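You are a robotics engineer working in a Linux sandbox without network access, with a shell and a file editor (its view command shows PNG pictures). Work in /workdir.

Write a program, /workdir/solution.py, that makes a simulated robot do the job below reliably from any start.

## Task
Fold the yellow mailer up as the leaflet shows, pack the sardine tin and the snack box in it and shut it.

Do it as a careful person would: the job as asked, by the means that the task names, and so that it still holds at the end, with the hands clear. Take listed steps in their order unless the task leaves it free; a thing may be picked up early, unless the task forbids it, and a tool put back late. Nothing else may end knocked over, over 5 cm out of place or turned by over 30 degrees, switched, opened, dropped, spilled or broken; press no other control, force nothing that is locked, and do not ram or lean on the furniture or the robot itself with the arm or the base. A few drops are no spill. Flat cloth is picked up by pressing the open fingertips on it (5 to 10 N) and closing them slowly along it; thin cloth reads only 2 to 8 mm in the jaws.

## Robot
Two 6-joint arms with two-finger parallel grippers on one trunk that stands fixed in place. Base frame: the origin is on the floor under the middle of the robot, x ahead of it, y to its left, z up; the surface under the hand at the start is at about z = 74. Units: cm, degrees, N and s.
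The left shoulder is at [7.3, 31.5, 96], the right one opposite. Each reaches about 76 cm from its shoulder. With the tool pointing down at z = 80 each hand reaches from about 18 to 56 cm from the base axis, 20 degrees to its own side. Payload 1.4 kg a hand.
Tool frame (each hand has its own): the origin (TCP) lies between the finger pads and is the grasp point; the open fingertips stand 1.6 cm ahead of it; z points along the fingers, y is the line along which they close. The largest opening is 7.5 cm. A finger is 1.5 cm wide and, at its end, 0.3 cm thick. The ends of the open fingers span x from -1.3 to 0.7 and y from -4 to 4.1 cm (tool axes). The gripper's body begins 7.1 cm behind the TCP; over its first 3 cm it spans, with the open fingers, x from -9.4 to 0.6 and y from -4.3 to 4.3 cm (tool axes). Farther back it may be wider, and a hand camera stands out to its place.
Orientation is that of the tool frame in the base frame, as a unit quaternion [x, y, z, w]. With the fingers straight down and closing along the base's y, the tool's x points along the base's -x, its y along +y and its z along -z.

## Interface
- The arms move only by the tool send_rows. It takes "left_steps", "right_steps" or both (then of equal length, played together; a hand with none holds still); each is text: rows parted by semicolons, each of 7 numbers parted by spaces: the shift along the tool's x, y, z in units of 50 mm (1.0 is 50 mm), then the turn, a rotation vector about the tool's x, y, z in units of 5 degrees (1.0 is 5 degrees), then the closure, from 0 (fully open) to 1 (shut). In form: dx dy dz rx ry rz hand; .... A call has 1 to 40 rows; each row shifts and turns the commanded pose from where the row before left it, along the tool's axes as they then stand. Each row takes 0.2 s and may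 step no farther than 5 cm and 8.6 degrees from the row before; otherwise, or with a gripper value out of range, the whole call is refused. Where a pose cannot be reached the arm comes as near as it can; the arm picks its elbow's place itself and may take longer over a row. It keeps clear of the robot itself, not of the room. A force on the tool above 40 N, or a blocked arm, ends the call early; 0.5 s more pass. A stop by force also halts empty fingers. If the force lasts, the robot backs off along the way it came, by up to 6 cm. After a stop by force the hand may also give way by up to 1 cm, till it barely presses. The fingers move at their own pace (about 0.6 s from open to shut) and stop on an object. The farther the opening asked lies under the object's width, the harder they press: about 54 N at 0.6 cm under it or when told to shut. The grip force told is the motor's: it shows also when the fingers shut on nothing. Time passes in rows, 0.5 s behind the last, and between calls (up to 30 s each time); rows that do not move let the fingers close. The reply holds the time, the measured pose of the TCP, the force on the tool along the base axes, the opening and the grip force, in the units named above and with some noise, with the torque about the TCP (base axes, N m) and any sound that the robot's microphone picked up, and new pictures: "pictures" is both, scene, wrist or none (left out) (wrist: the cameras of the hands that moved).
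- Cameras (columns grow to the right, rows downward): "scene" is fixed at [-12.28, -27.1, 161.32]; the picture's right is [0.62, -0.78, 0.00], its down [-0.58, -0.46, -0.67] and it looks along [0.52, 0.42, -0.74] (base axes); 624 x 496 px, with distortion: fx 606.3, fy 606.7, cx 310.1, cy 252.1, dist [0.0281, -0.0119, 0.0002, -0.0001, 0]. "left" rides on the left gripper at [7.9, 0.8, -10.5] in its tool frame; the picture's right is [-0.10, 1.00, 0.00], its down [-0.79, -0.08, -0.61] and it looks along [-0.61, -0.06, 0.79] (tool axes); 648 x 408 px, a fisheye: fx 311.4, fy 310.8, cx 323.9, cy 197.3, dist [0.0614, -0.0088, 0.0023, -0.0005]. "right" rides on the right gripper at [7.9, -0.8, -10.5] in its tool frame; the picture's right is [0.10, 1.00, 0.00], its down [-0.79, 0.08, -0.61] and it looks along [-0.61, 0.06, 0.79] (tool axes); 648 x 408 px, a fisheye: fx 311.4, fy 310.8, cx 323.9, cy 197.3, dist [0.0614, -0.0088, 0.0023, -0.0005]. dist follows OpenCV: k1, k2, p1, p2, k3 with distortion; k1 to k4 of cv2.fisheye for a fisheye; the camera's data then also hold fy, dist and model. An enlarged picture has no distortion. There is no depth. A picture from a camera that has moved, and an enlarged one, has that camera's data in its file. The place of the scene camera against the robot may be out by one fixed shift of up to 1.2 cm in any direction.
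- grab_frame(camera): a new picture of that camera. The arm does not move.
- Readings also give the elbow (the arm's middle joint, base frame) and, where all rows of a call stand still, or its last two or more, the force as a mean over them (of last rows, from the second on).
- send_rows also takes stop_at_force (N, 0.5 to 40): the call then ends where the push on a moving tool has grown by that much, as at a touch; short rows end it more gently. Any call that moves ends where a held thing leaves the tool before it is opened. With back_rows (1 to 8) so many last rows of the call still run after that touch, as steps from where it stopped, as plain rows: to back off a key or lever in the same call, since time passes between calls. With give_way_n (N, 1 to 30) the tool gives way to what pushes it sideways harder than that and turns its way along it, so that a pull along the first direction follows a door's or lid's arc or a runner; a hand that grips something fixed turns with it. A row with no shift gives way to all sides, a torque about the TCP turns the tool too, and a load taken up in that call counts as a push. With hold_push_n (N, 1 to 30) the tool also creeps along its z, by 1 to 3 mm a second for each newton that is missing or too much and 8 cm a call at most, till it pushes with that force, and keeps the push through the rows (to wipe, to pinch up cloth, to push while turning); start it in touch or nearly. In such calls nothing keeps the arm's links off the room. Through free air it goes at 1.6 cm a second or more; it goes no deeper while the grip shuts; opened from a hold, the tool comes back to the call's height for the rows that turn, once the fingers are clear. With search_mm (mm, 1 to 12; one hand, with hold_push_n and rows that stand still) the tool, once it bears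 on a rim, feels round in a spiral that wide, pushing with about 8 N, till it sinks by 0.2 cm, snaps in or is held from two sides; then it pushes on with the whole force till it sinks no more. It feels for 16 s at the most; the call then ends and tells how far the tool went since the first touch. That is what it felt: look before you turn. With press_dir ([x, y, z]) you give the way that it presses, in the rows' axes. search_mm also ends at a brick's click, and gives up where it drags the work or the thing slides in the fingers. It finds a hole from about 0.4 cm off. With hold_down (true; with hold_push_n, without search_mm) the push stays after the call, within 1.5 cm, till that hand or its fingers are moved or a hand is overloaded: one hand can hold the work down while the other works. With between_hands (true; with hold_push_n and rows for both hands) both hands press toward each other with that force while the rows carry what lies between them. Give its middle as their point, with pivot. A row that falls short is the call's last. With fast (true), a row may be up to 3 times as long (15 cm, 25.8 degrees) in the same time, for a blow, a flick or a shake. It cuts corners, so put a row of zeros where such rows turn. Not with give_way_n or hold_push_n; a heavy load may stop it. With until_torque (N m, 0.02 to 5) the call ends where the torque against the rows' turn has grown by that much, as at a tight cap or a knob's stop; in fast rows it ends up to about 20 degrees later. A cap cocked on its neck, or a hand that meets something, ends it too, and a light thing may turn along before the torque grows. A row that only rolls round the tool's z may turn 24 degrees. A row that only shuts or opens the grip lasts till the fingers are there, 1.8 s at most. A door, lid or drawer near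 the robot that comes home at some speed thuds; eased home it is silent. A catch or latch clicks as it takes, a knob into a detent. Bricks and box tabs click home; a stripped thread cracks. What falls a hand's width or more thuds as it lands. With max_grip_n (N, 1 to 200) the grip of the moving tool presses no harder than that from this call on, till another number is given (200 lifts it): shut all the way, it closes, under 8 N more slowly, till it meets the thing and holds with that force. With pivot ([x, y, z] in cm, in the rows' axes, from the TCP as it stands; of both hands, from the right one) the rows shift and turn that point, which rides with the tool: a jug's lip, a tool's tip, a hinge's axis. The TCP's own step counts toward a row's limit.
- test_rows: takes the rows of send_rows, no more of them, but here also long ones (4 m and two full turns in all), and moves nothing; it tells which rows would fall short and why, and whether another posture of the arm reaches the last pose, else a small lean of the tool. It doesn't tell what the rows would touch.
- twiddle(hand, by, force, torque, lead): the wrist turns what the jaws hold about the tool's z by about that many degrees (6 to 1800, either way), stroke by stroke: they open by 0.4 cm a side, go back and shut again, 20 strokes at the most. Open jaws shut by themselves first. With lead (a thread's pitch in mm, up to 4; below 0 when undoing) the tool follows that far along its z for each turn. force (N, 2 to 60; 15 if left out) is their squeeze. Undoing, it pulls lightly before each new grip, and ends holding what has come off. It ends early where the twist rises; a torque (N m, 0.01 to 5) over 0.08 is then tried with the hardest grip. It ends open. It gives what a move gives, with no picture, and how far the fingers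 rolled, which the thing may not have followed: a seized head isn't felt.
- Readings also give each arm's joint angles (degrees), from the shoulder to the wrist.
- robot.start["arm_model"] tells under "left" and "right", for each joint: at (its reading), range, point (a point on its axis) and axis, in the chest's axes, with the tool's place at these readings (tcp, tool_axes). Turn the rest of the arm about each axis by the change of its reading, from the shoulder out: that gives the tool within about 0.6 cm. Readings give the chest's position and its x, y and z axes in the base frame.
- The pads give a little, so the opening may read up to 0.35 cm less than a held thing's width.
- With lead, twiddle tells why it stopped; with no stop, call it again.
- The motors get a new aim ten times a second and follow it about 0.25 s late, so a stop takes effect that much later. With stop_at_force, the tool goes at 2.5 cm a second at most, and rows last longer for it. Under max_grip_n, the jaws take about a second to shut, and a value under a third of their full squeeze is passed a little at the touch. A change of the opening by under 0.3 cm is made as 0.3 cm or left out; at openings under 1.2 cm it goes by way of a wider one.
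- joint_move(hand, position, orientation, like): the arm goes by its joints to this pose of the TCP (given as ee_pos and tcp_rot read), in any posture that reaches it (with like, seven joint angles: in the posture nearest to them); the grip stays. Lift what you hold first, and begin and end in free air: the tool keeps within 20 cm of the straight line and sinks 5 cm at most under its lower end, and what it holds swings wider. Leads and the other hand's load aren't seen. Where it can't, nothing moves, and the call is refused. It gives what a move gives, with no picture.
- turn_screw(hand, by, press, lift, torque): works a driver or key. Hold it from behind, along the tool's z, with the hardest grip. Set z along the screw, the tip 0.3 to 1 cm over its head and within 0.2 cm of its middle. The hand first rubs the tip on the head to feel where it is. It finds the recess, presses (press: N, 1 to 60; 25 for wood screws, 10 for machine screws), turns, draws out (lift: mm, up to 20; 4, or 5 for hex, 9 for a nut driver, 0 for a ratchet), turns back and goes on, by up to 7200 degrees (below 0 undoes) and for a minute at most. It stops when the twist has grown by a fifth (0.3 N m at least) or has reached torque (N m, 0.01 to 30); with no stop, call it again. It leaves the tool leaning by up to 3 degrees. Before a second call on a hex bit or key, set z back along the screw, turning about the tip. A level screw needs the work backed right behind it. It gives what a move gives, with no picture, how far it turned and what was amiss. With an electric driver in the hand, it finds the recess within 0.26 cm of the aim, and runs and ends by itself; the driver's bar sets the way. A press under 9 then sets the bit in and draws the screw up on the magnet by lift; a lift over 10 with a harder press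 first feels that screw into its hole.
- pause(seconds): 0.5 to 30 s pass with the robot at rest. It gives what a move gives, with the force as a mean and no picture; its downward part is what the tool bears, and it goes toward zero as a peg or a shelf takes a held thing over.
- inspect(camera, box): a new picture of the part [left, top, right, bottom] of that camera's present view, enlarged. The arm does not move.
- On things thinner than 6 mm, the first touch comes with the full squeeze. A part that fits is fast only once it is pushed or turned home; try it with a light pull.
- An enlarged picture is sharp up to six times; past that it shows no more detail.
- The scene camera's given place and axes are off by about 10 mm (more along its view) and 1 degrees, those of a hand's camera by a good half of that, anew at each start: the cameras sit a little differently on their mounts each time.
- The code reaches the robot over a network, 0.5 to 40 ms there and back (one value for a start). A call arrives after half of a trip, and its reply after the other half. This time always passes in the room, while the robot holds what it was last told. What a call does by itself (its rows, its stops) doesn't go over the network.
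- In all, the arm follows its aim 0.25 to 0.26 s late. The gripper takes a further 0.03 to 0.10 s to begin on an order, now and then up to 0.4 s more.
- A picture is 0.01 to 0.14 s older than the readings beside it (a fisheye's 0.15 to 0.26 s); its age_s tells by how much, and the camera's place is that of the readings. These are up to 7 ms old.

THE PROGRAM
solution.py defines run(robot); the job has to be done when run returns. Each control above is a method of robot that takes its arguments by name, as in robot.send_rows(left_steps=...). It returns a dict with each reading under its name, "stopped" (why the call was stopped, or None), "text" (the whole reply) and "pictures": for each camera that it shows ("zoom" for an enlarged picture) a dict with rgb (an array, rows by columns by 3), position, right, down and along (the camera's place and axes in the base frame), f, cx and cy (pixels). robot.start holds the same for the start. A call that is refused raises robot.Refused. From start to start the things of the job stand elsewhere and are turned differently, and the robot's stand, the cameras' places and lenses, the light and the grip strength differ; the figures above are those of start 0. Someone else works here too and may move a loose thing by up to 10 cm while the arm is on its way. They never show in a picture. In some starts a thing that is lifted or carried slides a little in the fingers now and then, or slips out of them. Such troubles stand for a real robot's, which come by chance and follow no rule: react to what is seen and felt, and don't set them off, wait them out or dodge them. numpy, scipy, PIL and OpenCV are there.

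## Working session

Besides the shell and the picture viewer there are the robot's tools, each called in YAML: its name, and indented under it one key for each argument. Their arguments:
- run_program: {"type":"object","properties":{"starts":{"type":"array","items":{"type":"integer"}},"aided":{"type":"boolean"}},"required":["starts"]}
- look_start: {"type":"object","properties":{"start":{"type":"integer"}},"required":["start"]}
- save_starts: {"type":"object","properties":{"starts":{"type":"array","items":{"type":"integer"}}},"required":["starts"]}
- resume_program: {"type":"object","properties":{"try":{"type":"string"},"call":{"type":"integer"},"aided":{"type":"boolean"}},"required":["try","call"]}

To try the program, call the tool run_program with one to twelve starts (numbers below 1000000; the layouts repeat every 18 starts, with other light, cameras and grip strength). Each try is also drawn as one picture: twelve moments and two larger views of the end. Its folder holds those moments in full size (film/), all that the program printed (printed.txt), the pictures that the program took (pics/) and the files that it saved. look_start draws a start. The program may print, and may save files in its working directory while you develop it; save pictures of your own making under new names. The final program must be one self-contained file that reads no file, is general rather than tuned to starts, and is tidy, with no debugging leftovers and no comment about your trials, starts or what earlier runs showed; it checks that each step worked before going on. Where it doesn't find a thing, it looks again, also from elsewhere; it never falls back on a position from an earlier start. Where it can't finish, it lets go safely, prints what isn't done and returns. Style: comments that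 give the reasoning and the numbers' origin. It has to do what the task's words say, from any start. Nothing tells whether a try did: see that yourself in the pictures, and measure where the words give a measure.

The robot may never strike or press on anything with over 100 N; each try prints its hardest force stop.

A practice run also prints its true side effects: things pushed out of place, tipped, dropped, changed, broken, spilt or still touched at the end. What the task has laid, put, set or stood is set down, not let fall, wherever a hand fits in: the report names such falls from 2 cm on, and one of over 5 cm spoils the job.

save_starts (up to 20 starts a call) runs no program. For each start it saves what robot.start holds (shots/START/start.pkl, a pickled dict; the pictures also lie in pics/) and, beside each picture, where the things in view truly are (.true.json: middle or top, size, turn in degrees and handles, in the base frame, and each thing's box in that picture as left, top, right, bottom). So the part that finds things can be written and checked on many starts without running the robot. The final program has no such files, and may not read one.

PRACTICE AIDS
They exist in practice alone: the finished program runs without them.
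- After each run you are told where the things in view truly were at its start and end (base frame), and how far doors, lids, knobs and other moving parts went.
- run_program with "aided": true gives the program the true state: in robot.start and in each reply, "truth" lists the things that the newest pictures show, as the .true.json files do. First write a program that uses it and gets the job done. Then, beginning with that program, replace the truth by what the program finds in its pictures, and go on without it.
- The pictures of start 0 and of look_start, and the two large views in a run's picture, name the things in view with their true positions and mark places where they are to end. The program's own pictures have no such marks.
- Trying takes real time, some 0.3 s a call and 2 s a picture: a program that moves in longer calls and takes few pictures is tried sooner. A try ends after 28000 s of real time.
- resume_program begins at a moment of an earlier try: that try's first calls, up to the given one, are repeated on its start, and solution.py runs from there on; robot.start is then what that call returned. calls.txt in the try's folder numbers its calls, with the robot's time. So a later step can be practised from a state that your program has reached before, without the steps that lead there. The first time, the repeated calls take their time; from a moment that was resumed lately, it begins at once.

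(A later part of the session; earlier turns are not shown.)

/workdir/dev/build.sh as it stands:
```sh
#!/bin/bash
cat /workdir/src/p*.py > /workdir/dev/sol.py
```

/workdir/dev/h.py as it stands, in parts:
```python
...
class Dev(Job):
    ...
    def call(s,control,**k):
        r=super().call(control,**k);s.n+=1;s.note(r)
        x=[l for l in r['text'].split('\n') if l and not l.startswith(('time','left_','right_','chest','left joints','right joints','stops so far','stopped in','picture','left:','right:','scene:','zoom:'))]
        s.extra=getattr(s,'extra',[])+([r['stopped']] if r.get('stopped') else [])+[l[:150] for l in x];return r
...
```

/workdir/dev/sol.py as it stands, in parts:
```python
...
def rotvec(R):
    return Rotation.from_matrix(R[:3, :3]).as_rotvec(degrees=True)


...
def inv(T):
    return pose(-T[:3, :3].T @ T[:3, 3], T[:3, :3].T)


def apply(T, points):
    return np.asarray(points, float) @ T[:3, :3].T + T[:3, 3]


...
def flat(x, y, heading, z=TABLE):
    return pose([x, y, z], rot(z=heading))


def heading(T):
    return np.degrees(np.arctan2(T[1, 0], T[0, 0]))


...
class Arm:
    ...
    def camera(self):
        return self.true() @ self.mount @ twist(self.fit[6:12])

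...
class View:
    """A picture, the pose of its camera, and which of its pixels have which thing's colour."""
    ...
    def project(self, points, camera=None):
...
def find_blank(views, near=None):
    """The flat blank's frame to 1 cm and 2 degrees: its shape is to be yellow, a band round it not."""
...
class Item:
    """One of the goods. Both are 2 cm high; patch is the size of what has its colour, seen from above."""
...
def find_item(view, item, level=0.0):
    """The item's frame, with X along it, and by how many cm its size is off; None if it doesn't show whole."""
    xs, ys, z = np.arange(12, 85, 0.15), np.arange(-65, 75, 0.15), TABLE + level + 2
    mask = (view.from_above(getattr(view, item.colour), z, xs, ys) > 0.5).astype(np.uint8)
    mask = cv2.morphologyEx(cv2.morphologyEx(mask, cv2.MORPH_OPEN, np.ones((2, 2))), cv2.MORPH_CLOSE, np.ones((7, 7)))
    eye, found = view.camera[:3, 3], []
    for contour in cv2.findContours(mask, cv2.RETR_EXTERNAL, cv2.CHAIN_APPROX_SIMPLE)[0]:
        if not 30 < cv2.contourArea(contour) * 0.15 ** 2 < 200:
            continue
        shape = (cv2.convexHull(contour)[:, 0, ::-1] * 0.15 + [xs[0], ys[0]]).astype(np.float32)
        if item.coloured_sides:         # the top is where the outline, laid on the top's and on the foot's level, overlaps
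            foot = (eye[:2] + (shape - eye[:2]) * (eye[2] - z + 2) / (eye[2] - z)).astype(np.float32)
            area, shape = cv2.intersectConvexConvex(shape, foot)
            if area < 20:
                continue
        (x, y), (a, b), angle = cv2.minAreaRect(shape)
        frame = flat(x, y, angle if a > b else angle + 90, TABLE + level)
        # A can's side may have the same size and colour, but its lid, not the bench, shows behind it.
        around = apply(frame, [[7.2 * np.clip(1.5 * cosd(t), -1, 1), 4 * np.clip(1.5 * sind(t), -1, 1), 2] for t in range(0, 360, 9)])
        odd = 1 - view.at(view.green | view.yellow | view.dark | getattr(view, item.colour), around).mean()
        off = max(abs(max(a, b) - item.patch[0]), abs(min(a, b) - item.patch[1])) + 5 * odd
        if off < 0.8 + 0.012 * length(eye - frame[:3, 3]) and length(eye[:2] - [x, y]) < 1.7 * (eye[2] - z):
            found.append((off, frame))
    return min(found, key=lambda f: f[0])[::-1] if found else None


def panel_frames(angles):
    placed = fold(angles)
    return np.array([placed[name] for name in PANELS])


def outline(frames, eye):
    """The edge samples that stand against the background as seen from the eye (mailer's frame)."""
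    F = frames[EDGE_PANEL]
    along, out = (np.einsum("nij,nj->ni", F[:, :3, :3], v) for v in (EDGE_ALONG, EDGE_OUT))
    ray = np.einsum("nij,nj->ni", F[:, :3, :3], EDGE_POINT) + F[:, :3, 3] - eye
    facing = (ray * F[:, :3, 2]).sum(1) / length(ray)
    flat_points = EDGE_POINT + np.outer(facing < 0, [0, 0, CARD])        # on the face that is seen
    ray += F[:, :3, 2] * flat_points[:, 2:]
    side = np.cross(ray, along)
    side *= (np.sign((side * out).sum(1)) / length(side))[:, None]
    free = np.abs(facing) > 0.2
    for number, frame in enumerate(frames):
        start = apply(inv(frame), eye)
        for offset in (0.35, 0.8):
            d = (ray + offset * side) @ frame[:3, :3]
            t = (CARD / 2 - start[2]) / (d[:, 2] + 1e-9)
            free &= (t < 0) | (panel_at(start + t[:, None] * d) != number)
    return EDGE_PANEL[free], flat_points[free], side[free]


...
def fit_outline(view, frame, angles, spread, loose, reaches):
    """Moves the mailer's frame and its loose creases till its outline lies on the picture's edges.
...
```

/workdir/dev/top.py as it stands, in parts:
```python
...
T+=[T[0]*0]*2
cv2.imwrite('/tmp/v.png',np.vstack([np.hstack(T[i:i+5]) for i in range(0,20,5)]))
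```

run_program:
  starts: [15,4]
  aided: true

```text
start 15: the program ran to its end; ended at 140 s after 115 calls; force stops 0; side effects: none; picture: runs/063_start15/film.png
truly, at the start (base frame, cm): yellow mailer middle [41.2, 0.2, 74.1], turned -81.0 degrees; sardine tin middle [54.1, 31.5, 75.0], turned -29.0 degrees; yellow mailer inside top [41.6, 0.2, 74.3], turned -81.0 degrees; snack box middle [59.5, -28.3, 75.0], turned 142.0 degrees; saltine stack middle [50.2, 48.2, 78.3], turned -83.0 degrees; tomato paste can middle [50.2, 57.0, 78.3], turned -83.0 degrees; saltine stack middle [59.0, 57.0, 78.3], turned -97.0 degrees; salsa jar middle [59.0, 48.2, 78.0], turned -97.0 degrees; drying sachet pack middle [54.2, -51.0, 79.2], turned -83.0 degrees; storage caddy middle [56.2, 74.5, 77.0], turned -90.0 degrees; yellow mailer left inner wall middle [38.1, 20.4, 74.1], turned to 0.0 degrees (shut 90.0, open 0.0); tomato paste can middle [67.8, 48.2, 78.3], turned -97.0 degrees; salsa jar middle [67.8, 57.0, 78.0], turned -83.0 degrees; yellow mailer right inner wall middle [44.4, -20.0, 74.1], turned to 0.0 degrees (shut 90.0, open 0.0); yellow mailer left wall top middle [38.6, 17.0, 74.1], turned to 0.0 degrees (shut 90.0, open 0.0); yellow mailer right front ear middle [34.1, -13.8, 74.1], turned to -0.0 degrees (shut 90.0, open 0.0)
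truly, at the end (base frame, cm): yellow mailer middle [41.2, 0.2, 74.1], turned -81.0 degrees; sardine tin middle [32.9, 46.3, 75.0], turned 0.0 degrees; yellow mailer inside top [41.6, 0.2, 74.3], turned -81.0 degrees; snack box middle [59.5, -28.3, 75.0], turned 142.0 degrees; yellow mailer left inner wall middle [38.1, 20.4, 74.1], turned to 0.0 degrees (shut 90.0, open 0.0); saltine stack middle [50.2, 48.2, 78.3], turned -83.0 degrees; yellow mailer left wall top middle [38.6, 17.0, 74.1], turned to 0.0 degrees (shut 90.0, open 0.0); yellow mailer right inner wall middle [44.4, -20.0, 74.1], turned to 0.0 degrees (shut 90.0, open 0.0); yellow mailer right front ear middle [34.1, -13.8, 74.1], turned to -0.0 degrees (shut 90.0, open 0.0); drying sachet pack middle [54.2, -51.0, 79.2], turned -83.0 degrees; tomato paste can middle [50.2, 57.0, 78.3], turned -83.0 degrees; yellow mailer right wall top middle [43.9, -16.6, 74.1], turned to 0.0 degrees (shut 90.0, open 0.0); yellow mailer left outer wall middle [39.2, 13.5, 74.1], turned to 0.0 degrees (shut 90.0, open 0.0); yellow mailer left front ear middle [30.2, 11.4, 74.1], turned to -0.0 degrees (shut 90.0, open 0.0); yellow mailer right outer wall middle [43.3, -13.2, 74.1], turned to 0.0 degrees (shut 90.0, open 0.0); salsa jar middle [59.0, 48.2, 78.0], turned -97.0 degrees
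truly, parts that move: yellow mailer left inner wall turns from 90 (shut) to 0 (open) degrees: 0 at the start, 0 to 0 on the way, 0 at the end; yellow mailer right inner wall turns from 90 (shut) to 0 (open) degrees: 0 at the start, 0 to 0 on the way, 0 at the end; yellow mailer left wall top turns from 90 (shut) to 0 (open) degrees: 0 at the start, 0 to 0 on the way, 0 at the end; yellow mailer right front ear turns from 90 (shut) to 0 (open) degrees: -0 at the start, -0 to -0 on the way, -0 at the end; yellow mailer left outer wall turns from 90 (shut) to 0 (open) degrees: 0 at the start, 0 to 0 on the way, 0 at the end; yellow mailer left front ear turns from 90 (shut) to 0 (open) degrees: -0 at the start, -0 to -0 on the way, -0 at the end; yellow mailer left back ear turns from 90 (shut) to 0 (open) degrees: 0 at the start, 0 to 0 on the way, 0 at the end; yellow mailer left lid wing turns from 90 (shut) to 0 (open) degrees: 0 at the start, 0 to 0 on the way, 0 at the end

start 4: the program ran to its end; ended at 123 s after 118 calls; force stops 0; side effects: none; picture: runs/063_start4/film.png
truly, at the start (base frame, cm): yellow mailer middle [34.2, -0.4, 74.2], turned -88.0 degrees; sardine tin middle [45.8, 15.1, 75.3], turned -86.0 degrees; yellow mailer inside top [34.6, -0.3, 74.3], turned -88.0 degrees; snack box middle [53.3, -36.1, 75.0], turned -92.0 degrees; tomato paste can middle [45.2, 47.0, 78.3], turned -83.0 degrees; saltine stack middle [45.2, 38.2, 78.3], turned -83.0 degrees; drying sachet pack middle [49.2, -61.0, 79.2], turned -83.0 degrees; saltine stack middle [54.0, 47.0, 78.3], turned -97.0 degrees; salsa jar middle [54.0, 38.2, 78.0], turned -97.0 degrees; bag clip pack middle [57.2, -58.5, 79.2], turned -86.0 degrees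; yellow mailer left inner wall middle [33.3, 20.0, 74.2], turned to -0.0 degrees (shut 90.0, open 0.0); crossbar middle [45.2, -80.0, 75.2], turned -90.0 degrees; yellow mailer left wall top middle [33.5, 16.6, 74.2], turned to -0.0 degrees (shut 90.0, open 0.0); storage caddy middle [51.2, 64.5, 77.0], turned -90.0 degrees; yellow mailer left outer wall middle [33.6, 13.1, 74.2], turned to -0.0 degrees (shut 90.0, open 0.0); yellow mailer left front ear middle [24.5, 12.0, 74.2], turned to -0.0 degrees (shut 90.0, open 0.0)
truly, at the end (base frame, cm): yellow mailer middle [34.2, -0.4, 74.2], turned -88.0 degrees; sardine tin middle [45.8, 15.1, 75.3], turned -86.0 degrees; yellow mailer inside top [34.6, -0.3, 74.3], turned -88.0 degrees; snack box middle [53.3, -36.1, 75.0], turned -92.0 degrees; saltine stack middle [45.2, 38.2, 78.3], turned -83.0 degrees; tomato paste can middle [45.2, 47.0, 78.3], turned -83.0 degrees; yellow mailer left inner wall middle [33.3, 20.0, 74.2], turned to -0.0 degrees (shut 90.0, open 0.0); yellow mailer right inner wall middle [35.1, -20.8, 74.2], turned to 0.0 degrees (shut 90.0, open 0.0); salsa jar middle [54.0, 38.2, 78.0], turned -97.0 degrees; yellow mailer left wall top middle [33.5, 16.6, 74.2], turned to -0.0 degrees (shut 90.0, open 0.0); saltine stack middle [54.0, 47.0, 78.3], turned -97.0 degrees; yellow mailer right wall top middle [34.9, -17.3, 74.2], turned to 0.0 degrees (shut 90.0, open 0.0); yellow mailer left outer wall middle [33.6, 13.1, 74.2], turned to -0.0 degrees (shut 90.0, open 0.0); yellow mailer right outer wall middle [34.8, -13.8, 74.2], turned to 0.0 degrees (shut 90.0, open 0.0); yellow mailer right front ear middle [25.6, -13.5, 74.1], turned to 0.0 degrees (shut 90.0, open 0.0); yellow mailer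 left front ear middle [24.5, 12.0, 74.2], turned to -0.0 degrees (shut 90.0, open 0.0)
truly, parts that move: yellow mailer left inner wall turns from 90 (shut) to 0 (open) degrees: -0 at the start, -0 to -0 on the way, -0 at the end; yellow mailer left wall top turns from 90 (shut) to 0 (open) degrees: -0 at the start, -0 to -0 on the way, -0 at the end; yellow mailer left outer wall turns from 90 (shut) to 0 (open) degrees: -0 at the start, -0 to -0 on the way, -0 at the end; yellow mailer left front ear turns from 90 (shut) to 0 (open) degrees: -0 at the start, -0 to -0 on the way, -0 at the end; yellow mailer left back ear turns from 90 (shut) to 0 (open) degrees: -0 at the start, -0 to -0 on the way, -0 at the end; yellow mailer right inner wall turns from 90 (shut) to 0 (open) degrees: 0 at the start, 0 to 0 on the way, 0 at the end; yellow mailer right wall top turns from 90 (shut) to 0 (open) degrees: 0 at the start, 0 to 0 on the way, 0 at the end; yellow mailer right outer wall turns from 90 (shut) to 0 (open) degrees: 0 at the start, 0 to 0 on the way, 0 at the end
```

```bash
cd /workdir && cut -c1-200 runs/063_start15/log.txt | grep -v '^#.*survey'; echo; cut -c1-200 runs/063_start4/log.txt | grep -v '^#.*survey' | tail -40
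```

```text
#1 rest:843 t2 L(29.9,37.8,94.0)F(6,2,2) o7.5 |  sar[54.1, 31.5, 75.0],-29 sna[59.5, -28.3, 75.0],142
#2 rest:843 t3 R(30.1,-38.1,93.9) o7.5 | 
#20 rest:843 t23 L(-6.7,38.4,20.1) o7.5 |  dM(-0.9,-0.7,1) taken
#33 rest:843 t41 R(-17.2,-37.3,19.9)e(0.1,-0.3,-0.1) o7.5 |  dM(-0.9,-0.7,1) taken
SURVEY [3, 1] rms 3.36 err [-0.18  0.19] -0.5 cpu 1
   [-0.04  0.59  0.59  0.62 -0.25  0.54  0.16 -0.21 -0.08  0.56 -0.58  0.24  0.52  0.52  0.07  0.22 -0.88 -0.04  0.    0.02 -0.11  0.87  1.46  0.7 ]
   [-0.03  0.35  0.18  0.14 -0.19 -0.28  0.18  0.39  0.78  0.12  0.24 -0.15  0.45  0.09 -0.15 -0.38 -1.29 -0.03 -0.    0.07  0.04  0.83  1.47  0.7 ]
ROOM {'far': np.float64(94.0), 'left': np.float64(75.0), 'right': np.float64(-44.0)}
#34 pick:1191 t43 L(14.1,31.5,11.0)F(-7,1,-0) o7.5 |  dM(0.2,-0.2,0)
#37 pick:1191 t46 L(16.6,30.2,5.7)F(-8,1,0) o7.5 |  dM(0.2,-0.2,0) taken
#40 pick:1200 t47 L(17.0,29.9,3.7) o7.5 |  dM(0.2,-0.2,0) taken
#41 pick:1201 t48 L(17.6,29.1,0.6) o7.5 |  dM(0.2,-0.2,0)
#42 pick:1201 t49 L(17.6,29.2,0.5) o7.5 |  dM(0.2,-0.2,0)
#43 pick:1202 t50 L(17.8,29.1,0.4)F(7,-0,0) o5.58 |  dM(0.2,-0.2,0)
#44 deliver:1219 t55 L(-1.4,47.1,2.8)e(-0.4,-0.2,-0.1) o5.58 |  dM(0.2,-0.2,0) sar[32.9, 46.2, 77.5],0
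#45 deliver:1220 t56 L(-1.4,47.1,2.8)e(-0.4,-0.2,-0.1) o5.58 |  dM(0.2,-0.2,0)
#46 deliver:1220 t56 L(-1.1,47.3,2.7) o5.58 |  dM(0.2,-0.2,0)
#47 deliver:1220 t57 L(-1.1,47.3,2.8) o5.58 |  dM(0.2,-0.2,0)
#48 deliver:1221 t58 L(-1.0,47.3,1.4) o5.58 |  dM(0.2,-0.2,0) sar[33.1, 46.5, 76.2],0
#49 deliver:1222 t59 L(-1.4,47.1,0.2)e(-0.4,-0.2,-0.1)F(-1,0,5) o5.58 |  dM(0.2,-0.2,0) sar[32.9, 46.3, 75.0],0
#50 release:1208 t60 L(-1.4,46.9,0.3)e(-0.4,-0.4,0.0) o6.26 |  dM(0.2,-0.2,0)
#51 release:1209 t62 L(-0.7,47.5,8.4)e(0.3,0.2,0.1) o6.26 |  dM(0.2,-0.2,0)
#52 rest:843 t64 L(-5.4,38.8,20.0) o7.28 |  dM(0.2,-0.2,0)
#53 pick:1191 t66 R(11.1,-28.6,11.1)F(-8,1,-0) o7.5 |  dM(0.2,-0.2,0)
#56 pick:1191 t68 R(15.0,-30.3,5.8)e(0.4,-0.1,0.1)F(-10,1,0) o7.5 |  dM(0.2,-0.2,0) taken
#59 rest:843 t72 R(-16.7,-36.4,20.1) o7.5 |  dM(0.2,-0.2,0) taken
#62 pick:1191 t76 R(13.9,-28.2,10.0)F(-8,-1,-0) o7.5 |  dM(0.2,-0.2,0) taken
#65 rest:843 t79 R(-16.5,-36.3,20.0) o7.5 |  dM(0.2,-0.2,0) taken
#68 pick:1191 t83 R(13.9,-28.5,9.9)e(0.2,-0.3,-0.0)F(8,1,-0) o7.5 |  dM(0.2,-0.2,0) taken
#71 rest:843 t87 R(-16.9,-36.3,20.1) o7.5 |  dM(0.2,-0.2,0) taken
#74 pick:1191 t90 R(14.0,-28.2,10.0)F(-7,-1,0) o7.5 |  dM(0.2,-0.2,0) taken
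#77 rest:843 t94 R(-16.8,-36.2,20.0) o7.5 |  dM(0.2,-0.2,0) taken
#80 pick:1191 t98 R(13.8,-28.4,10.1)F(-9,-2,-0) o7.5 |  dM(0.2,-0.2,0) taken
#83 rest:843 t102 R(-16.8,-36.3,20.0) o7.5 |  dM(0.2,-0.2,0) taken
#86 pick:1191 t105 R(13.9,-28.3,10.0)F(7,-0,0) o7.5 |  dM(0.2,-0.2,0) taken
#89 rest:843 t109 R(-16.6,-36.3,19.9) o7.5 |  dM(0.2,-0.2,0) taken
#92 pick:1191 t113 R(13.8,-28.6,10.0) o7.5 |  dM(0.2,-0.2,0) taken
#95 rest:843 t116 R(-16.4,-36.0,19.7)e(0.1,0.3,-0.3) o7.5 |  dM(0.2,-0.2,0) taken
#98 pick:1191 t120 R(14.0,-28.0,10.3)e(0.1,0.1,0.4)F(6,-0,-0) o7.5 |  dM(0.2,-0.2,0) taken
#101 rest:843 t124 R(-16.7,-36.3,19.8) o7.5 |  dM(0.2,-0.2,0) taken
#104 pick:1191 t128 R(14.0,-28.4,10.2) o7.5 |  dM(0.2,-0.2,0) taken
#107 rest:843 t132 R(-16.6,-36.4,19.8) o7.5 |  dM(0.2,-0.2,0) taken
#110 pick:1191 t135 R(13.8,-28.1,9.9)F(-9,-1,-0) o7.5 |  dM(0.2,-0.2,0) taken
#113 rest:843 t139 R(-16.7,-36.3,20.0) o7.5 |  dM(0.2,-0.2,0) taken
Traceback (most recent call last):
  File "solution.py", line 6, in run
    try: exp.run(robot)
         ~~~~~~~^^^^^^^
  File "/workdir/dev/exp.py", line 3, in run
    J=Dev(robot);J.prepare();J.save('a')
                 ~~~~~~~~~^^
  File "/workdir/dev/sol.py", line 1278, in prepare
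    self.park(item, y)
    ~~~~~~~~~^^^^^^^^^
  File "/workdir/dev/sol.py", line 1247, in park
    if self.deliver(item, route) is self.left:
       ~~~~~~~~~~~~^^^^^^^^^^^^^
  File "/workdir/dev/sol.py", line 1234, in deliver
    raise Trouble(f"the {item.name} can't be got hold of")
sol.Trouble: the snack box can't be got hold of

#44 pick:1191 t53 L(12.1,16.5,5.5) o7.52 |  dM(-0.6,-0.7,-1) taken
#47 rest:843 t56 L(-2.7,37.8,20.2) o7.52 |  dM(-0.6,-0.7,-1) taken
#50 pick:1191 t60 L(11.6,18.2,11.0) o7.52 |  dM(-0.6,-0.7,-1) taken
#53 pick:1191 t62 L(11.9,16.6,5.7)F(-5,3,0) o7.52 |  dM(-0.6,-0.7,-1) taken
#56 rest:843 t65 L(-2.7,38.0,20.2) o7.52 |  dM(-0.6,-0.7,-1) taken
#60 pick:1191 t69 L(14.2,21.9,11.1) o7.52 |  dM(-0.6,-0.7,-1) taken taken
#63 rest:843 t72 L(-2.7,37.9,19.9) o7.52 |  dM(-0.6,-0.7,-1) taken
#66 pick:1191 t75 L(11.6,18.3,10.9) o7.52 |  dM(-0.6,-0.7,-1) taken
#69 pick:1191 t77 L(12.0,16.5,5.5)F(-5,2,1) o7.52 |  dM(-0.6,-0.7,-1) taken
#72 rest:843 t80 L(-2.7,37.6,19.9) o7.52 |  dM(-0.6,-0.7,-1) taken
#75 pick:1191 t84 L(11.5,18.1,10.8)F(-5,2,-2) o7.52 |  dM(-0.6,-0.7,-1) taken
#78 pick:1191 t86 L(12.0,16.3,5.6) o7.52 |  dM(-0.6,-0.7,-1) taken
#81 rest:843 t89 L(-2.8,37.9,20.1) o7.52 |  dM(-0.6,-0.7,-1) taken
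#84 pick:1191 t93 L(11.4,18.3,11.0) o7.52 |  dM(-0.6,-0.7,-1) taken
#87 pick:1191 t95 L(12.1,16.4,5.6)F(-5,3,1) o7.52 |  dM(-0.6,-0.7,-1) taken
#90 rest:843 t98 L(-2.8,38.1,20.0) o7.52 |  dM(-0.6,-0.7,-1) taken
#94 pick:1191 t102 L(14.2,22.1,11.0) o7.52 |  dM(-0.6,-0.7,-1) taken taken
#97 rest:843 t105 L(-2.7,37.9,20.0) o7.52 |  dM(-0.6,-0.7,-1) taken
#100 pick:1191 t108 L(11.4,18.5,10.9) o7.52 |  dM(-0.6,-0.7,-1) taken
#103 pick:1191 t110 L(12.2,16.4,5.5) o7.52 |  dM(-0.6,-0.7,-1) taken
#106 rest:843 t114 L(-2.4,37.8,19.9)e(0.3,-0.0,-0.1)F(5,-0,1) o7.52 |  dM(-0.6,-0.7,-1) taken
#109 pick:1191 t117 L(11.5,18.4,11.0)F(-6,2,-1) o7.52 |  dM(-0.6,-0.7,-1) taken
#112 pick:1191 t119 L(12.0,16.5,5.5) o7.52 |  dM(-0.6,-0.7,-1) taken
#115 rest:843 t122 L(-2.6,37.9,19.8) o7.52 |  dM(-0.6,-0.7,-1) taken
Traceback (most recent call last):
  File "solution.py", line 6, in run
    try: exp.run(robot)
         ~~~~~~~^^^^^^^
  File "/workdir/dev/exp.py", line 3, in run
    J=Dev(robot);J.prepare();J.save('a')
                 ~~~~~~~~~^^
  File "/workdir/dev/sol.py", line 1278, in prepare
    self.park(item, y)
    ~~~~~~~~~^^^^^^^^^
  File "/workdir/dev/sol.py", line 1247, in park
    if self.deliver(item, route) is self.left:
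       ~~~~~~~~~~~~^^^^^^^^^^^^^
  File "/workdir/dev/sol.py", line 1234, in deliver
    raise Trouble(f"the {item.name} can't be got hold of")
sol.Trouble: the sardine tin can't be got hold of
```

```bash
cd /workdir && sed -i "s/'stopped in','picture',/'stopped in','picture','taken',/" dev/h.py && cat > dev/vw.py <<'E'
import sys,glob,pickle,os;sys.path.insert(0,'/workdir/dev')
from sol import *
np.set_printoptions(suppress=True,precision=2,linewidth=220)
def load(f):
    d=pickle.load(open(f,'rb'));d['view']=View(d['lens'],d['camera']);t=d['truth'].get('yellow mailer')
    d['true']=flat(*t['centre'][:2],t['yaw']+90) if t else None;d['name']=f.split('/')[-2][:3]+f.split('/')[-2][9:]+os.path.basename(f)[:-4];return d
def draw(v,frame=None,angles={},col=(255,0,255),im=None):
    if im is None: im=np.ascontiguousarray(v.lens['rgb'][:,:,::-1]).copy()
    if frame is not None:
        F=panel_frames(angles);p,q,_=outline(F,apply(inv(frame),v.camera[:3,3]))
        for u in v.project(apply(frame,np.einsum('nij,nj->ni',F[p,:3,:3],q)+F[p,:3,3])): cv2.circle(im,tuple(np.round(u*8).astype(int)),8,col,-1,cv2.LINE_AA,3)
    return im
def mont(ims,names,cols=3,w=500,out='/tmp/v.png'):
    o=[]
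    for im,n in zip(ims,names):
        im=cv2.resize(im,(w,int(w*ims[0].shape[0]/ims[0].shape[1])),interpolation=cv2.INTER_AREA);cv2.putText(im,n,(4,14),0,.45,(255,255,255),2);cv2.putText(im,n,(4,14),0,.45,(200,0,0),1);o.append(im)
    while len(o)%cols: o.append(o[0]*0)
    cv2.imwrite(out,np.vstack([np.hstack(o[i:i+cols]) for i in range(0,len(o),cols)]))
E
cat > /tmp/a.py <<'E'
from vw import *
ims=[];ns=[]
for f in sorted(glob.glob('/workdir/runs/063_start15/v*.pkl'))[2:16]:
    d=load(f);v=d['view'];im=draw(v)
    n=d['name']+d['tag']
    if d['tag']=='survey':
        fr=find_blank([v],d['box'])
        if fr is not None:
            im=draw(v,fr,{},(255,0,0));fr,_,c,_=fit_outline(v,fr,{},[3,3,3,6,6,6],{},(24,12,6,3));im=draw(v,fr,{},im=im);n+=f' {c}'
    ims.append(im);ns.append(n)
mont(ims[:12],ns,3,560)
E
cd dev; PYTHONPATH=. python3 /tmp/a.py; grep -A3 SURV ../runs/063_start4/log.txt
```

```text
SURVEY [4, 4] rms 1.19 err [0.6  0.73] 1.1 cpu 1
   [ 1.11  0.4   0.32  0.14 -0.09 -1.67  0.05  0.05 -0.11  0.7   0.97 -0.94 -0.46 -0.11 -0.28 -0.11 -0.97  1.08 -0.    0.08  0.05  0.71  1.48  0.69]
   [ 0.04  0.14 -0.35 -0.68  0.17  0.77  0.66 -0.06 -0.13  0.17 -0.62  0.11 -0.26  0.7  -0.72  0.05 -1.13  0.04 -0.    0.11  0.1   0.74  1.5   0.7 ]
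ROOM {'far': np.float64(81.0), 'left': np.float64(63.0), 'right': np.float64(-56.0)}Traceback (most recent call last):
  File "/tmp/a.py", line 1, in <module>
    from vw import *
  File "/workdir/dev/vw.py", line 2, in <module>
    from sol import *
  File "/workdir/dev/sol.py", line 1, in <module>
    import cv2
ModuleNotFoundError: No module named 'cv2'
```

View /tmp/v.png

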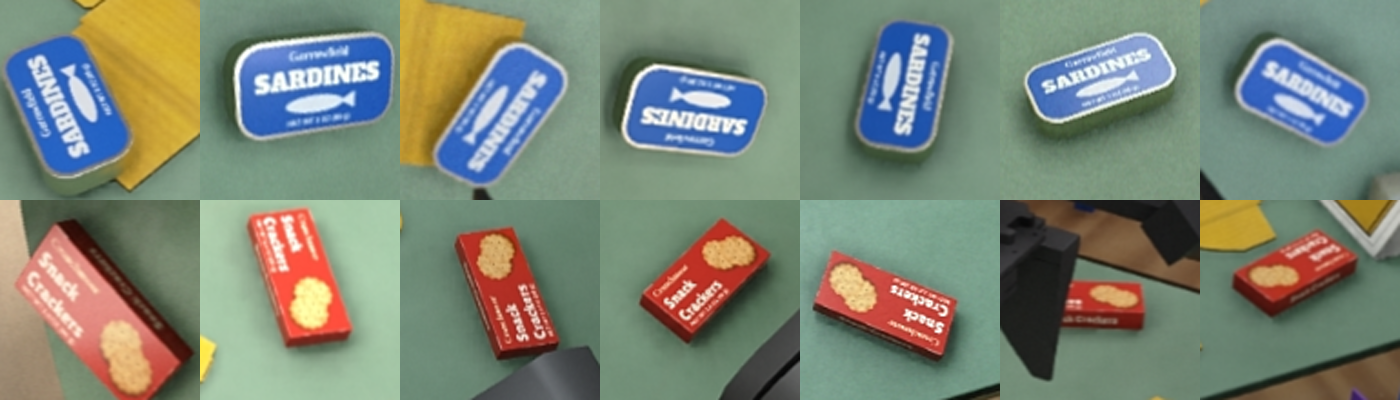

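```bash
cd /workdir && cat > dev/py <<'E'
#!/bin/bash
/workdir/dev/build.sh; PYTHONPATH=$PYTHONPATH:/workdir/dev exec python3 "$@"
E
chmod +x dev/py; dev/py /tmp/a.py
```

```text
(no output)
```

View /tmp/v.png

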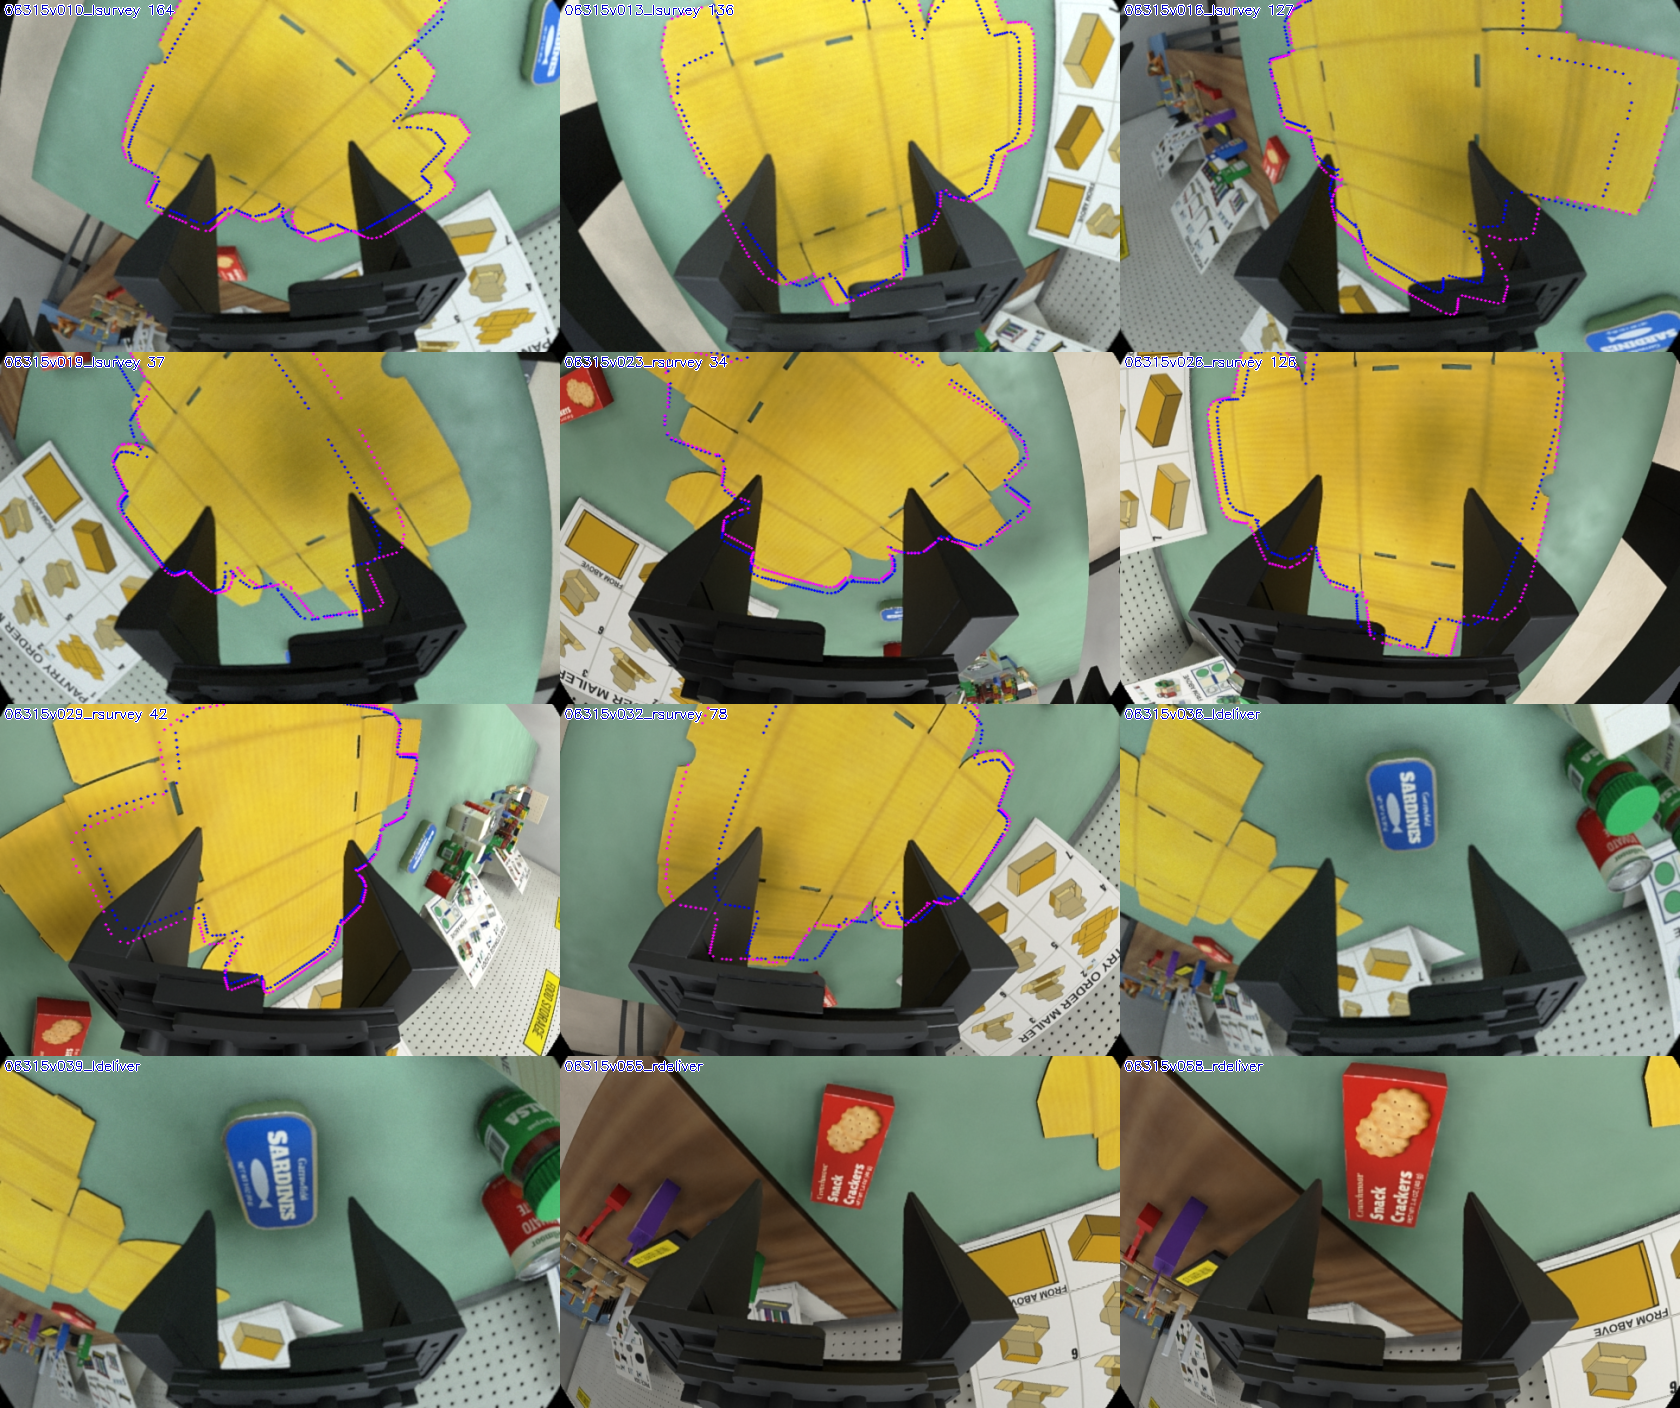

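```bash
cd /workdir && cat > /tmp/a.py <<'E'
from vw import *
import time
ims=[];ns=[]
for f in sorted(glob.glob('/workdir/runs/063_start*/v*.pkl')):
    d=load(f);v=d['view']
    if d['tag']=='survey':
        o=[]
        for fr0 in (d['box'],find_blank([v],d['box'])):
          for R in((24,12,6,3),(64,32,16,8,4,3)):
            t=time.time();fr,_,c,_=fit_outline(v,fr0,{},[3,3,3,6,6,6],{},R);o.append(c)
        D=inv(d['true'])@fit_outline(v,d['box'],{},[3,3,3,6,6,6],{},R)[0]
        print(d['name'],o,D[:3,3],rotvec(D),round(time.time()-t,2))
E
dev/py /tmp/a.py
cat > /tmp/b.py <<'E'
from vw import *
import inspect,sol
src=inspect.getsource(find_item).replace("        if off <","        print('   ',round(a,1),round(b,1),round(odd,2),round(off,2),frame[:2,3],round(heading(frame)))\n        if off <");exec(src,vars(sol))
I=[Item("sardine tin", "blue", (9.9, 5.1), 5.6, 25, False), Item("snack box", "red", (11.5, 5.2), 5.2, 9, True)]
for f in ['063_start15/v036_l','063_start15/v039_l','063_start15/v055_r','063_start15/v058_r','063_start15/v064_r','063_start4/v052_l','063_start4/v055_l','063_start4/v062_l']:
    d=load(f'/workdir/runs/{f}.pkl');it=I[f[-1]=='r'];print(f,d['truth'][it.name]['centre'],d['truth'][it.name]['yaw']);sol.find_item(d['view'],it)
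E
dev/py /tmp/b.py
```

```text
06315v010_l [165, 165, 164, 164] [ 0.9  -1.61  1.8 ] [-2.62 -2.89  0.78] 0.12
06315v013_l [136, 136, 136, 136] [ 0.16 -1.99  1.67] [-3.21 -2.72  0.92] 0.11
06315v016_l [129, 129, 127, 129] [ 1.45 -0.57  1.21] [-0.62 -3.37  1.13] 0.12
06315v019_l [144, 144, 37, 40] [ 1.08 -1.09  2.27] [-2.34 -3.58  1.43] 0.11
06315v023_r [153, 153, 34, 29] [-0.2   0.58  1.69] [ 3.43 -1.49 -3.54] 0.12
06315v026_r [126, 126, 126, 127] [-0.05  0.6   1.45] [ 4.26 -1.89 -3.52] 0.11
06315v029_r [115, 115, 42, 100] [0.02 0.04 2.19] [ 2.33 -0.83 -2.96] 0.11
06315v032_r [129, 129, 78, 130] [-0.34  2.02  2.26] [ 4.42 -1.04 -2.7 ] 0.11
0634v010_l [155, 155, 155, 155] [ 0.23 -0.91  1.03] [-0.79 -1.71 -4.06] 0.12
0634v013_l [129, 129, 129, 129] [-0.21 -0.87  0.72] [-0.18  0.04 -4.07] 0.11
0634v016_l [128, 128, 96, 128] [ 0.78 -0.7   1.02] [-0.87 -4.48 -2.62] 0.12
0634v019_l [127, 130, 130, 130] [ 0.7  -0.56  1.1 ] [ 1.02 -2.58 -3.31] 0.12
0634v023_r [146, 146, 146, 146] [ 0.79 -0.77  0.7 ] [-0.59  0.49  2.35] 0.11
0634v026_r [134, 133, 133, 133] [ 0.97 -0.3   0.86] [-1.3   0.83  2.01] 0.11
0634v029_r [118, 117, 118, 117] [ 0.68 -0.39  0.27] [-0.13 -0.46  1.59] 0.11
0634v032_r [130, 131, 130, 131] [ 0.23 -0.8   0.13] [-1.14 -0.35  1.86] 0.11
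063_start15/v036_l [54.1, 31.5, 75.0] -29.0
    3.7 30.8 0.07 21.23 [ 63.12 -50.23] 101
    5.0 9.8 0.0 0.11 [54.1  31.95] 151
063_start15/v039_l [54.1, 31.5, 75.0] -29.0
    3.6 33.1 0.01 23.22 [ 62.56 -49.13] 101
    5.0 9.7 0.0 0.16 [54.08 31.91] 151
063_start15/v055_r [59.5, -28.3, 75.0] 142.0
    5.4 11.9 0.0 0.37 [ 60.96 -28.27] 139
063_start15/v058_r [59.5, -28.3, 75.0] 142.0
    5.4 12.0 0.12 1.15 [ 61.03 -28.68] 138
063_start15/v064_r [59.5, -28.3, 75.0] 142.0
    5.4 11.2 0.35 2.05 [ 61.36 -28.52] 139
063_start4/v052_l [45.8, 15.1, 75.3] -86.0
    5.0 10.0 0.0 0.09 [46.12 16.06] 95
063_start4/v055_l [45.8, 15.1, 75.3] -86.0
063_start4/v062_l [45.8, 15.1, 75.3] -86.0
```

```bash
cd /workdir && cat > /tmp/b.py <<'E'
from vw import *
ims=[];ns=[]
for f in ['063_start15/v064_r','063_start4/v052_l','063_start4/v055_l','063_start4/v062_l']:
    d=load(f'/workdir/runs/{f}.pkl');v=d['view'];im=draw(v);ims.append(im);m=im.copy();m[v.blue]=(255,255,0);m[v.red]=(255,0,255);ims.append(m);ns+=[f,'']
    if 'start4' in f:
        u=v.project(np.array(d['truth']['sardine tin']['centre'])+[1.8,0,1]).astype(int);print(cv2.cvtColor(v.rgb,cv2.COLOR_RGB2HSV)[u[1]-20:u[1]+21:10,u[0]-20:u[0]+21:20].reshape(-1,3).T)
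mont(ims,ns,4,400)
E
dev/py /tmp/b.py
```

```text
[[214.88 220.08 140.48 219.5  220.04  55.27 219.97 219.9   43.87 223.12 220.52  44.26 224.06 220.91  45.02]
 [  0.11   0.56   0.21   0.18   0.62   0.55   0.23   0.51   0.79   0.21   0.56   0.8    0.3    0.55   0.78]
 [223.67 174.15  73.53 217.82 166.4   34.87 205.65 169.54 129.02 222.93 168.86 131.26 205.98 169.56 155.77]]
[[202.16 220.96  52.6  219.34 220.87  44.72 223.78 221.58  43.21  74.62 221.64  44.08 220.9  222.45  44.03]
 [  0.     0.44   0.1    0.08   0.43   0.19   0.08   0.4    0.27   0.01   0.44   0.33   0.03   0.44   0.41]
 [254.95 186.66 176.79 242.72 184.2  182.7  242.74 183.01 170.94 254.11 174.84 168.87 237.34 171.73 170.97]]
[[223.63 221.32 137.42 223.39 219.25  43.78 223.21 219.36  44.85 225.5  225.31  45.3  225.14 225.38  45.06]
 [  0.03   0.22   0.19   0.05   0.16   0.77   0.15   0.22   0.79   0.32   0.32   0.77   0.32   0.31   0.74]
 [239.51 225.06  55.45 240.54 234.1  122.47 231.97 228.39 138.11 215.95 221.93 161.32 222.06 223.57 181.81]]
```

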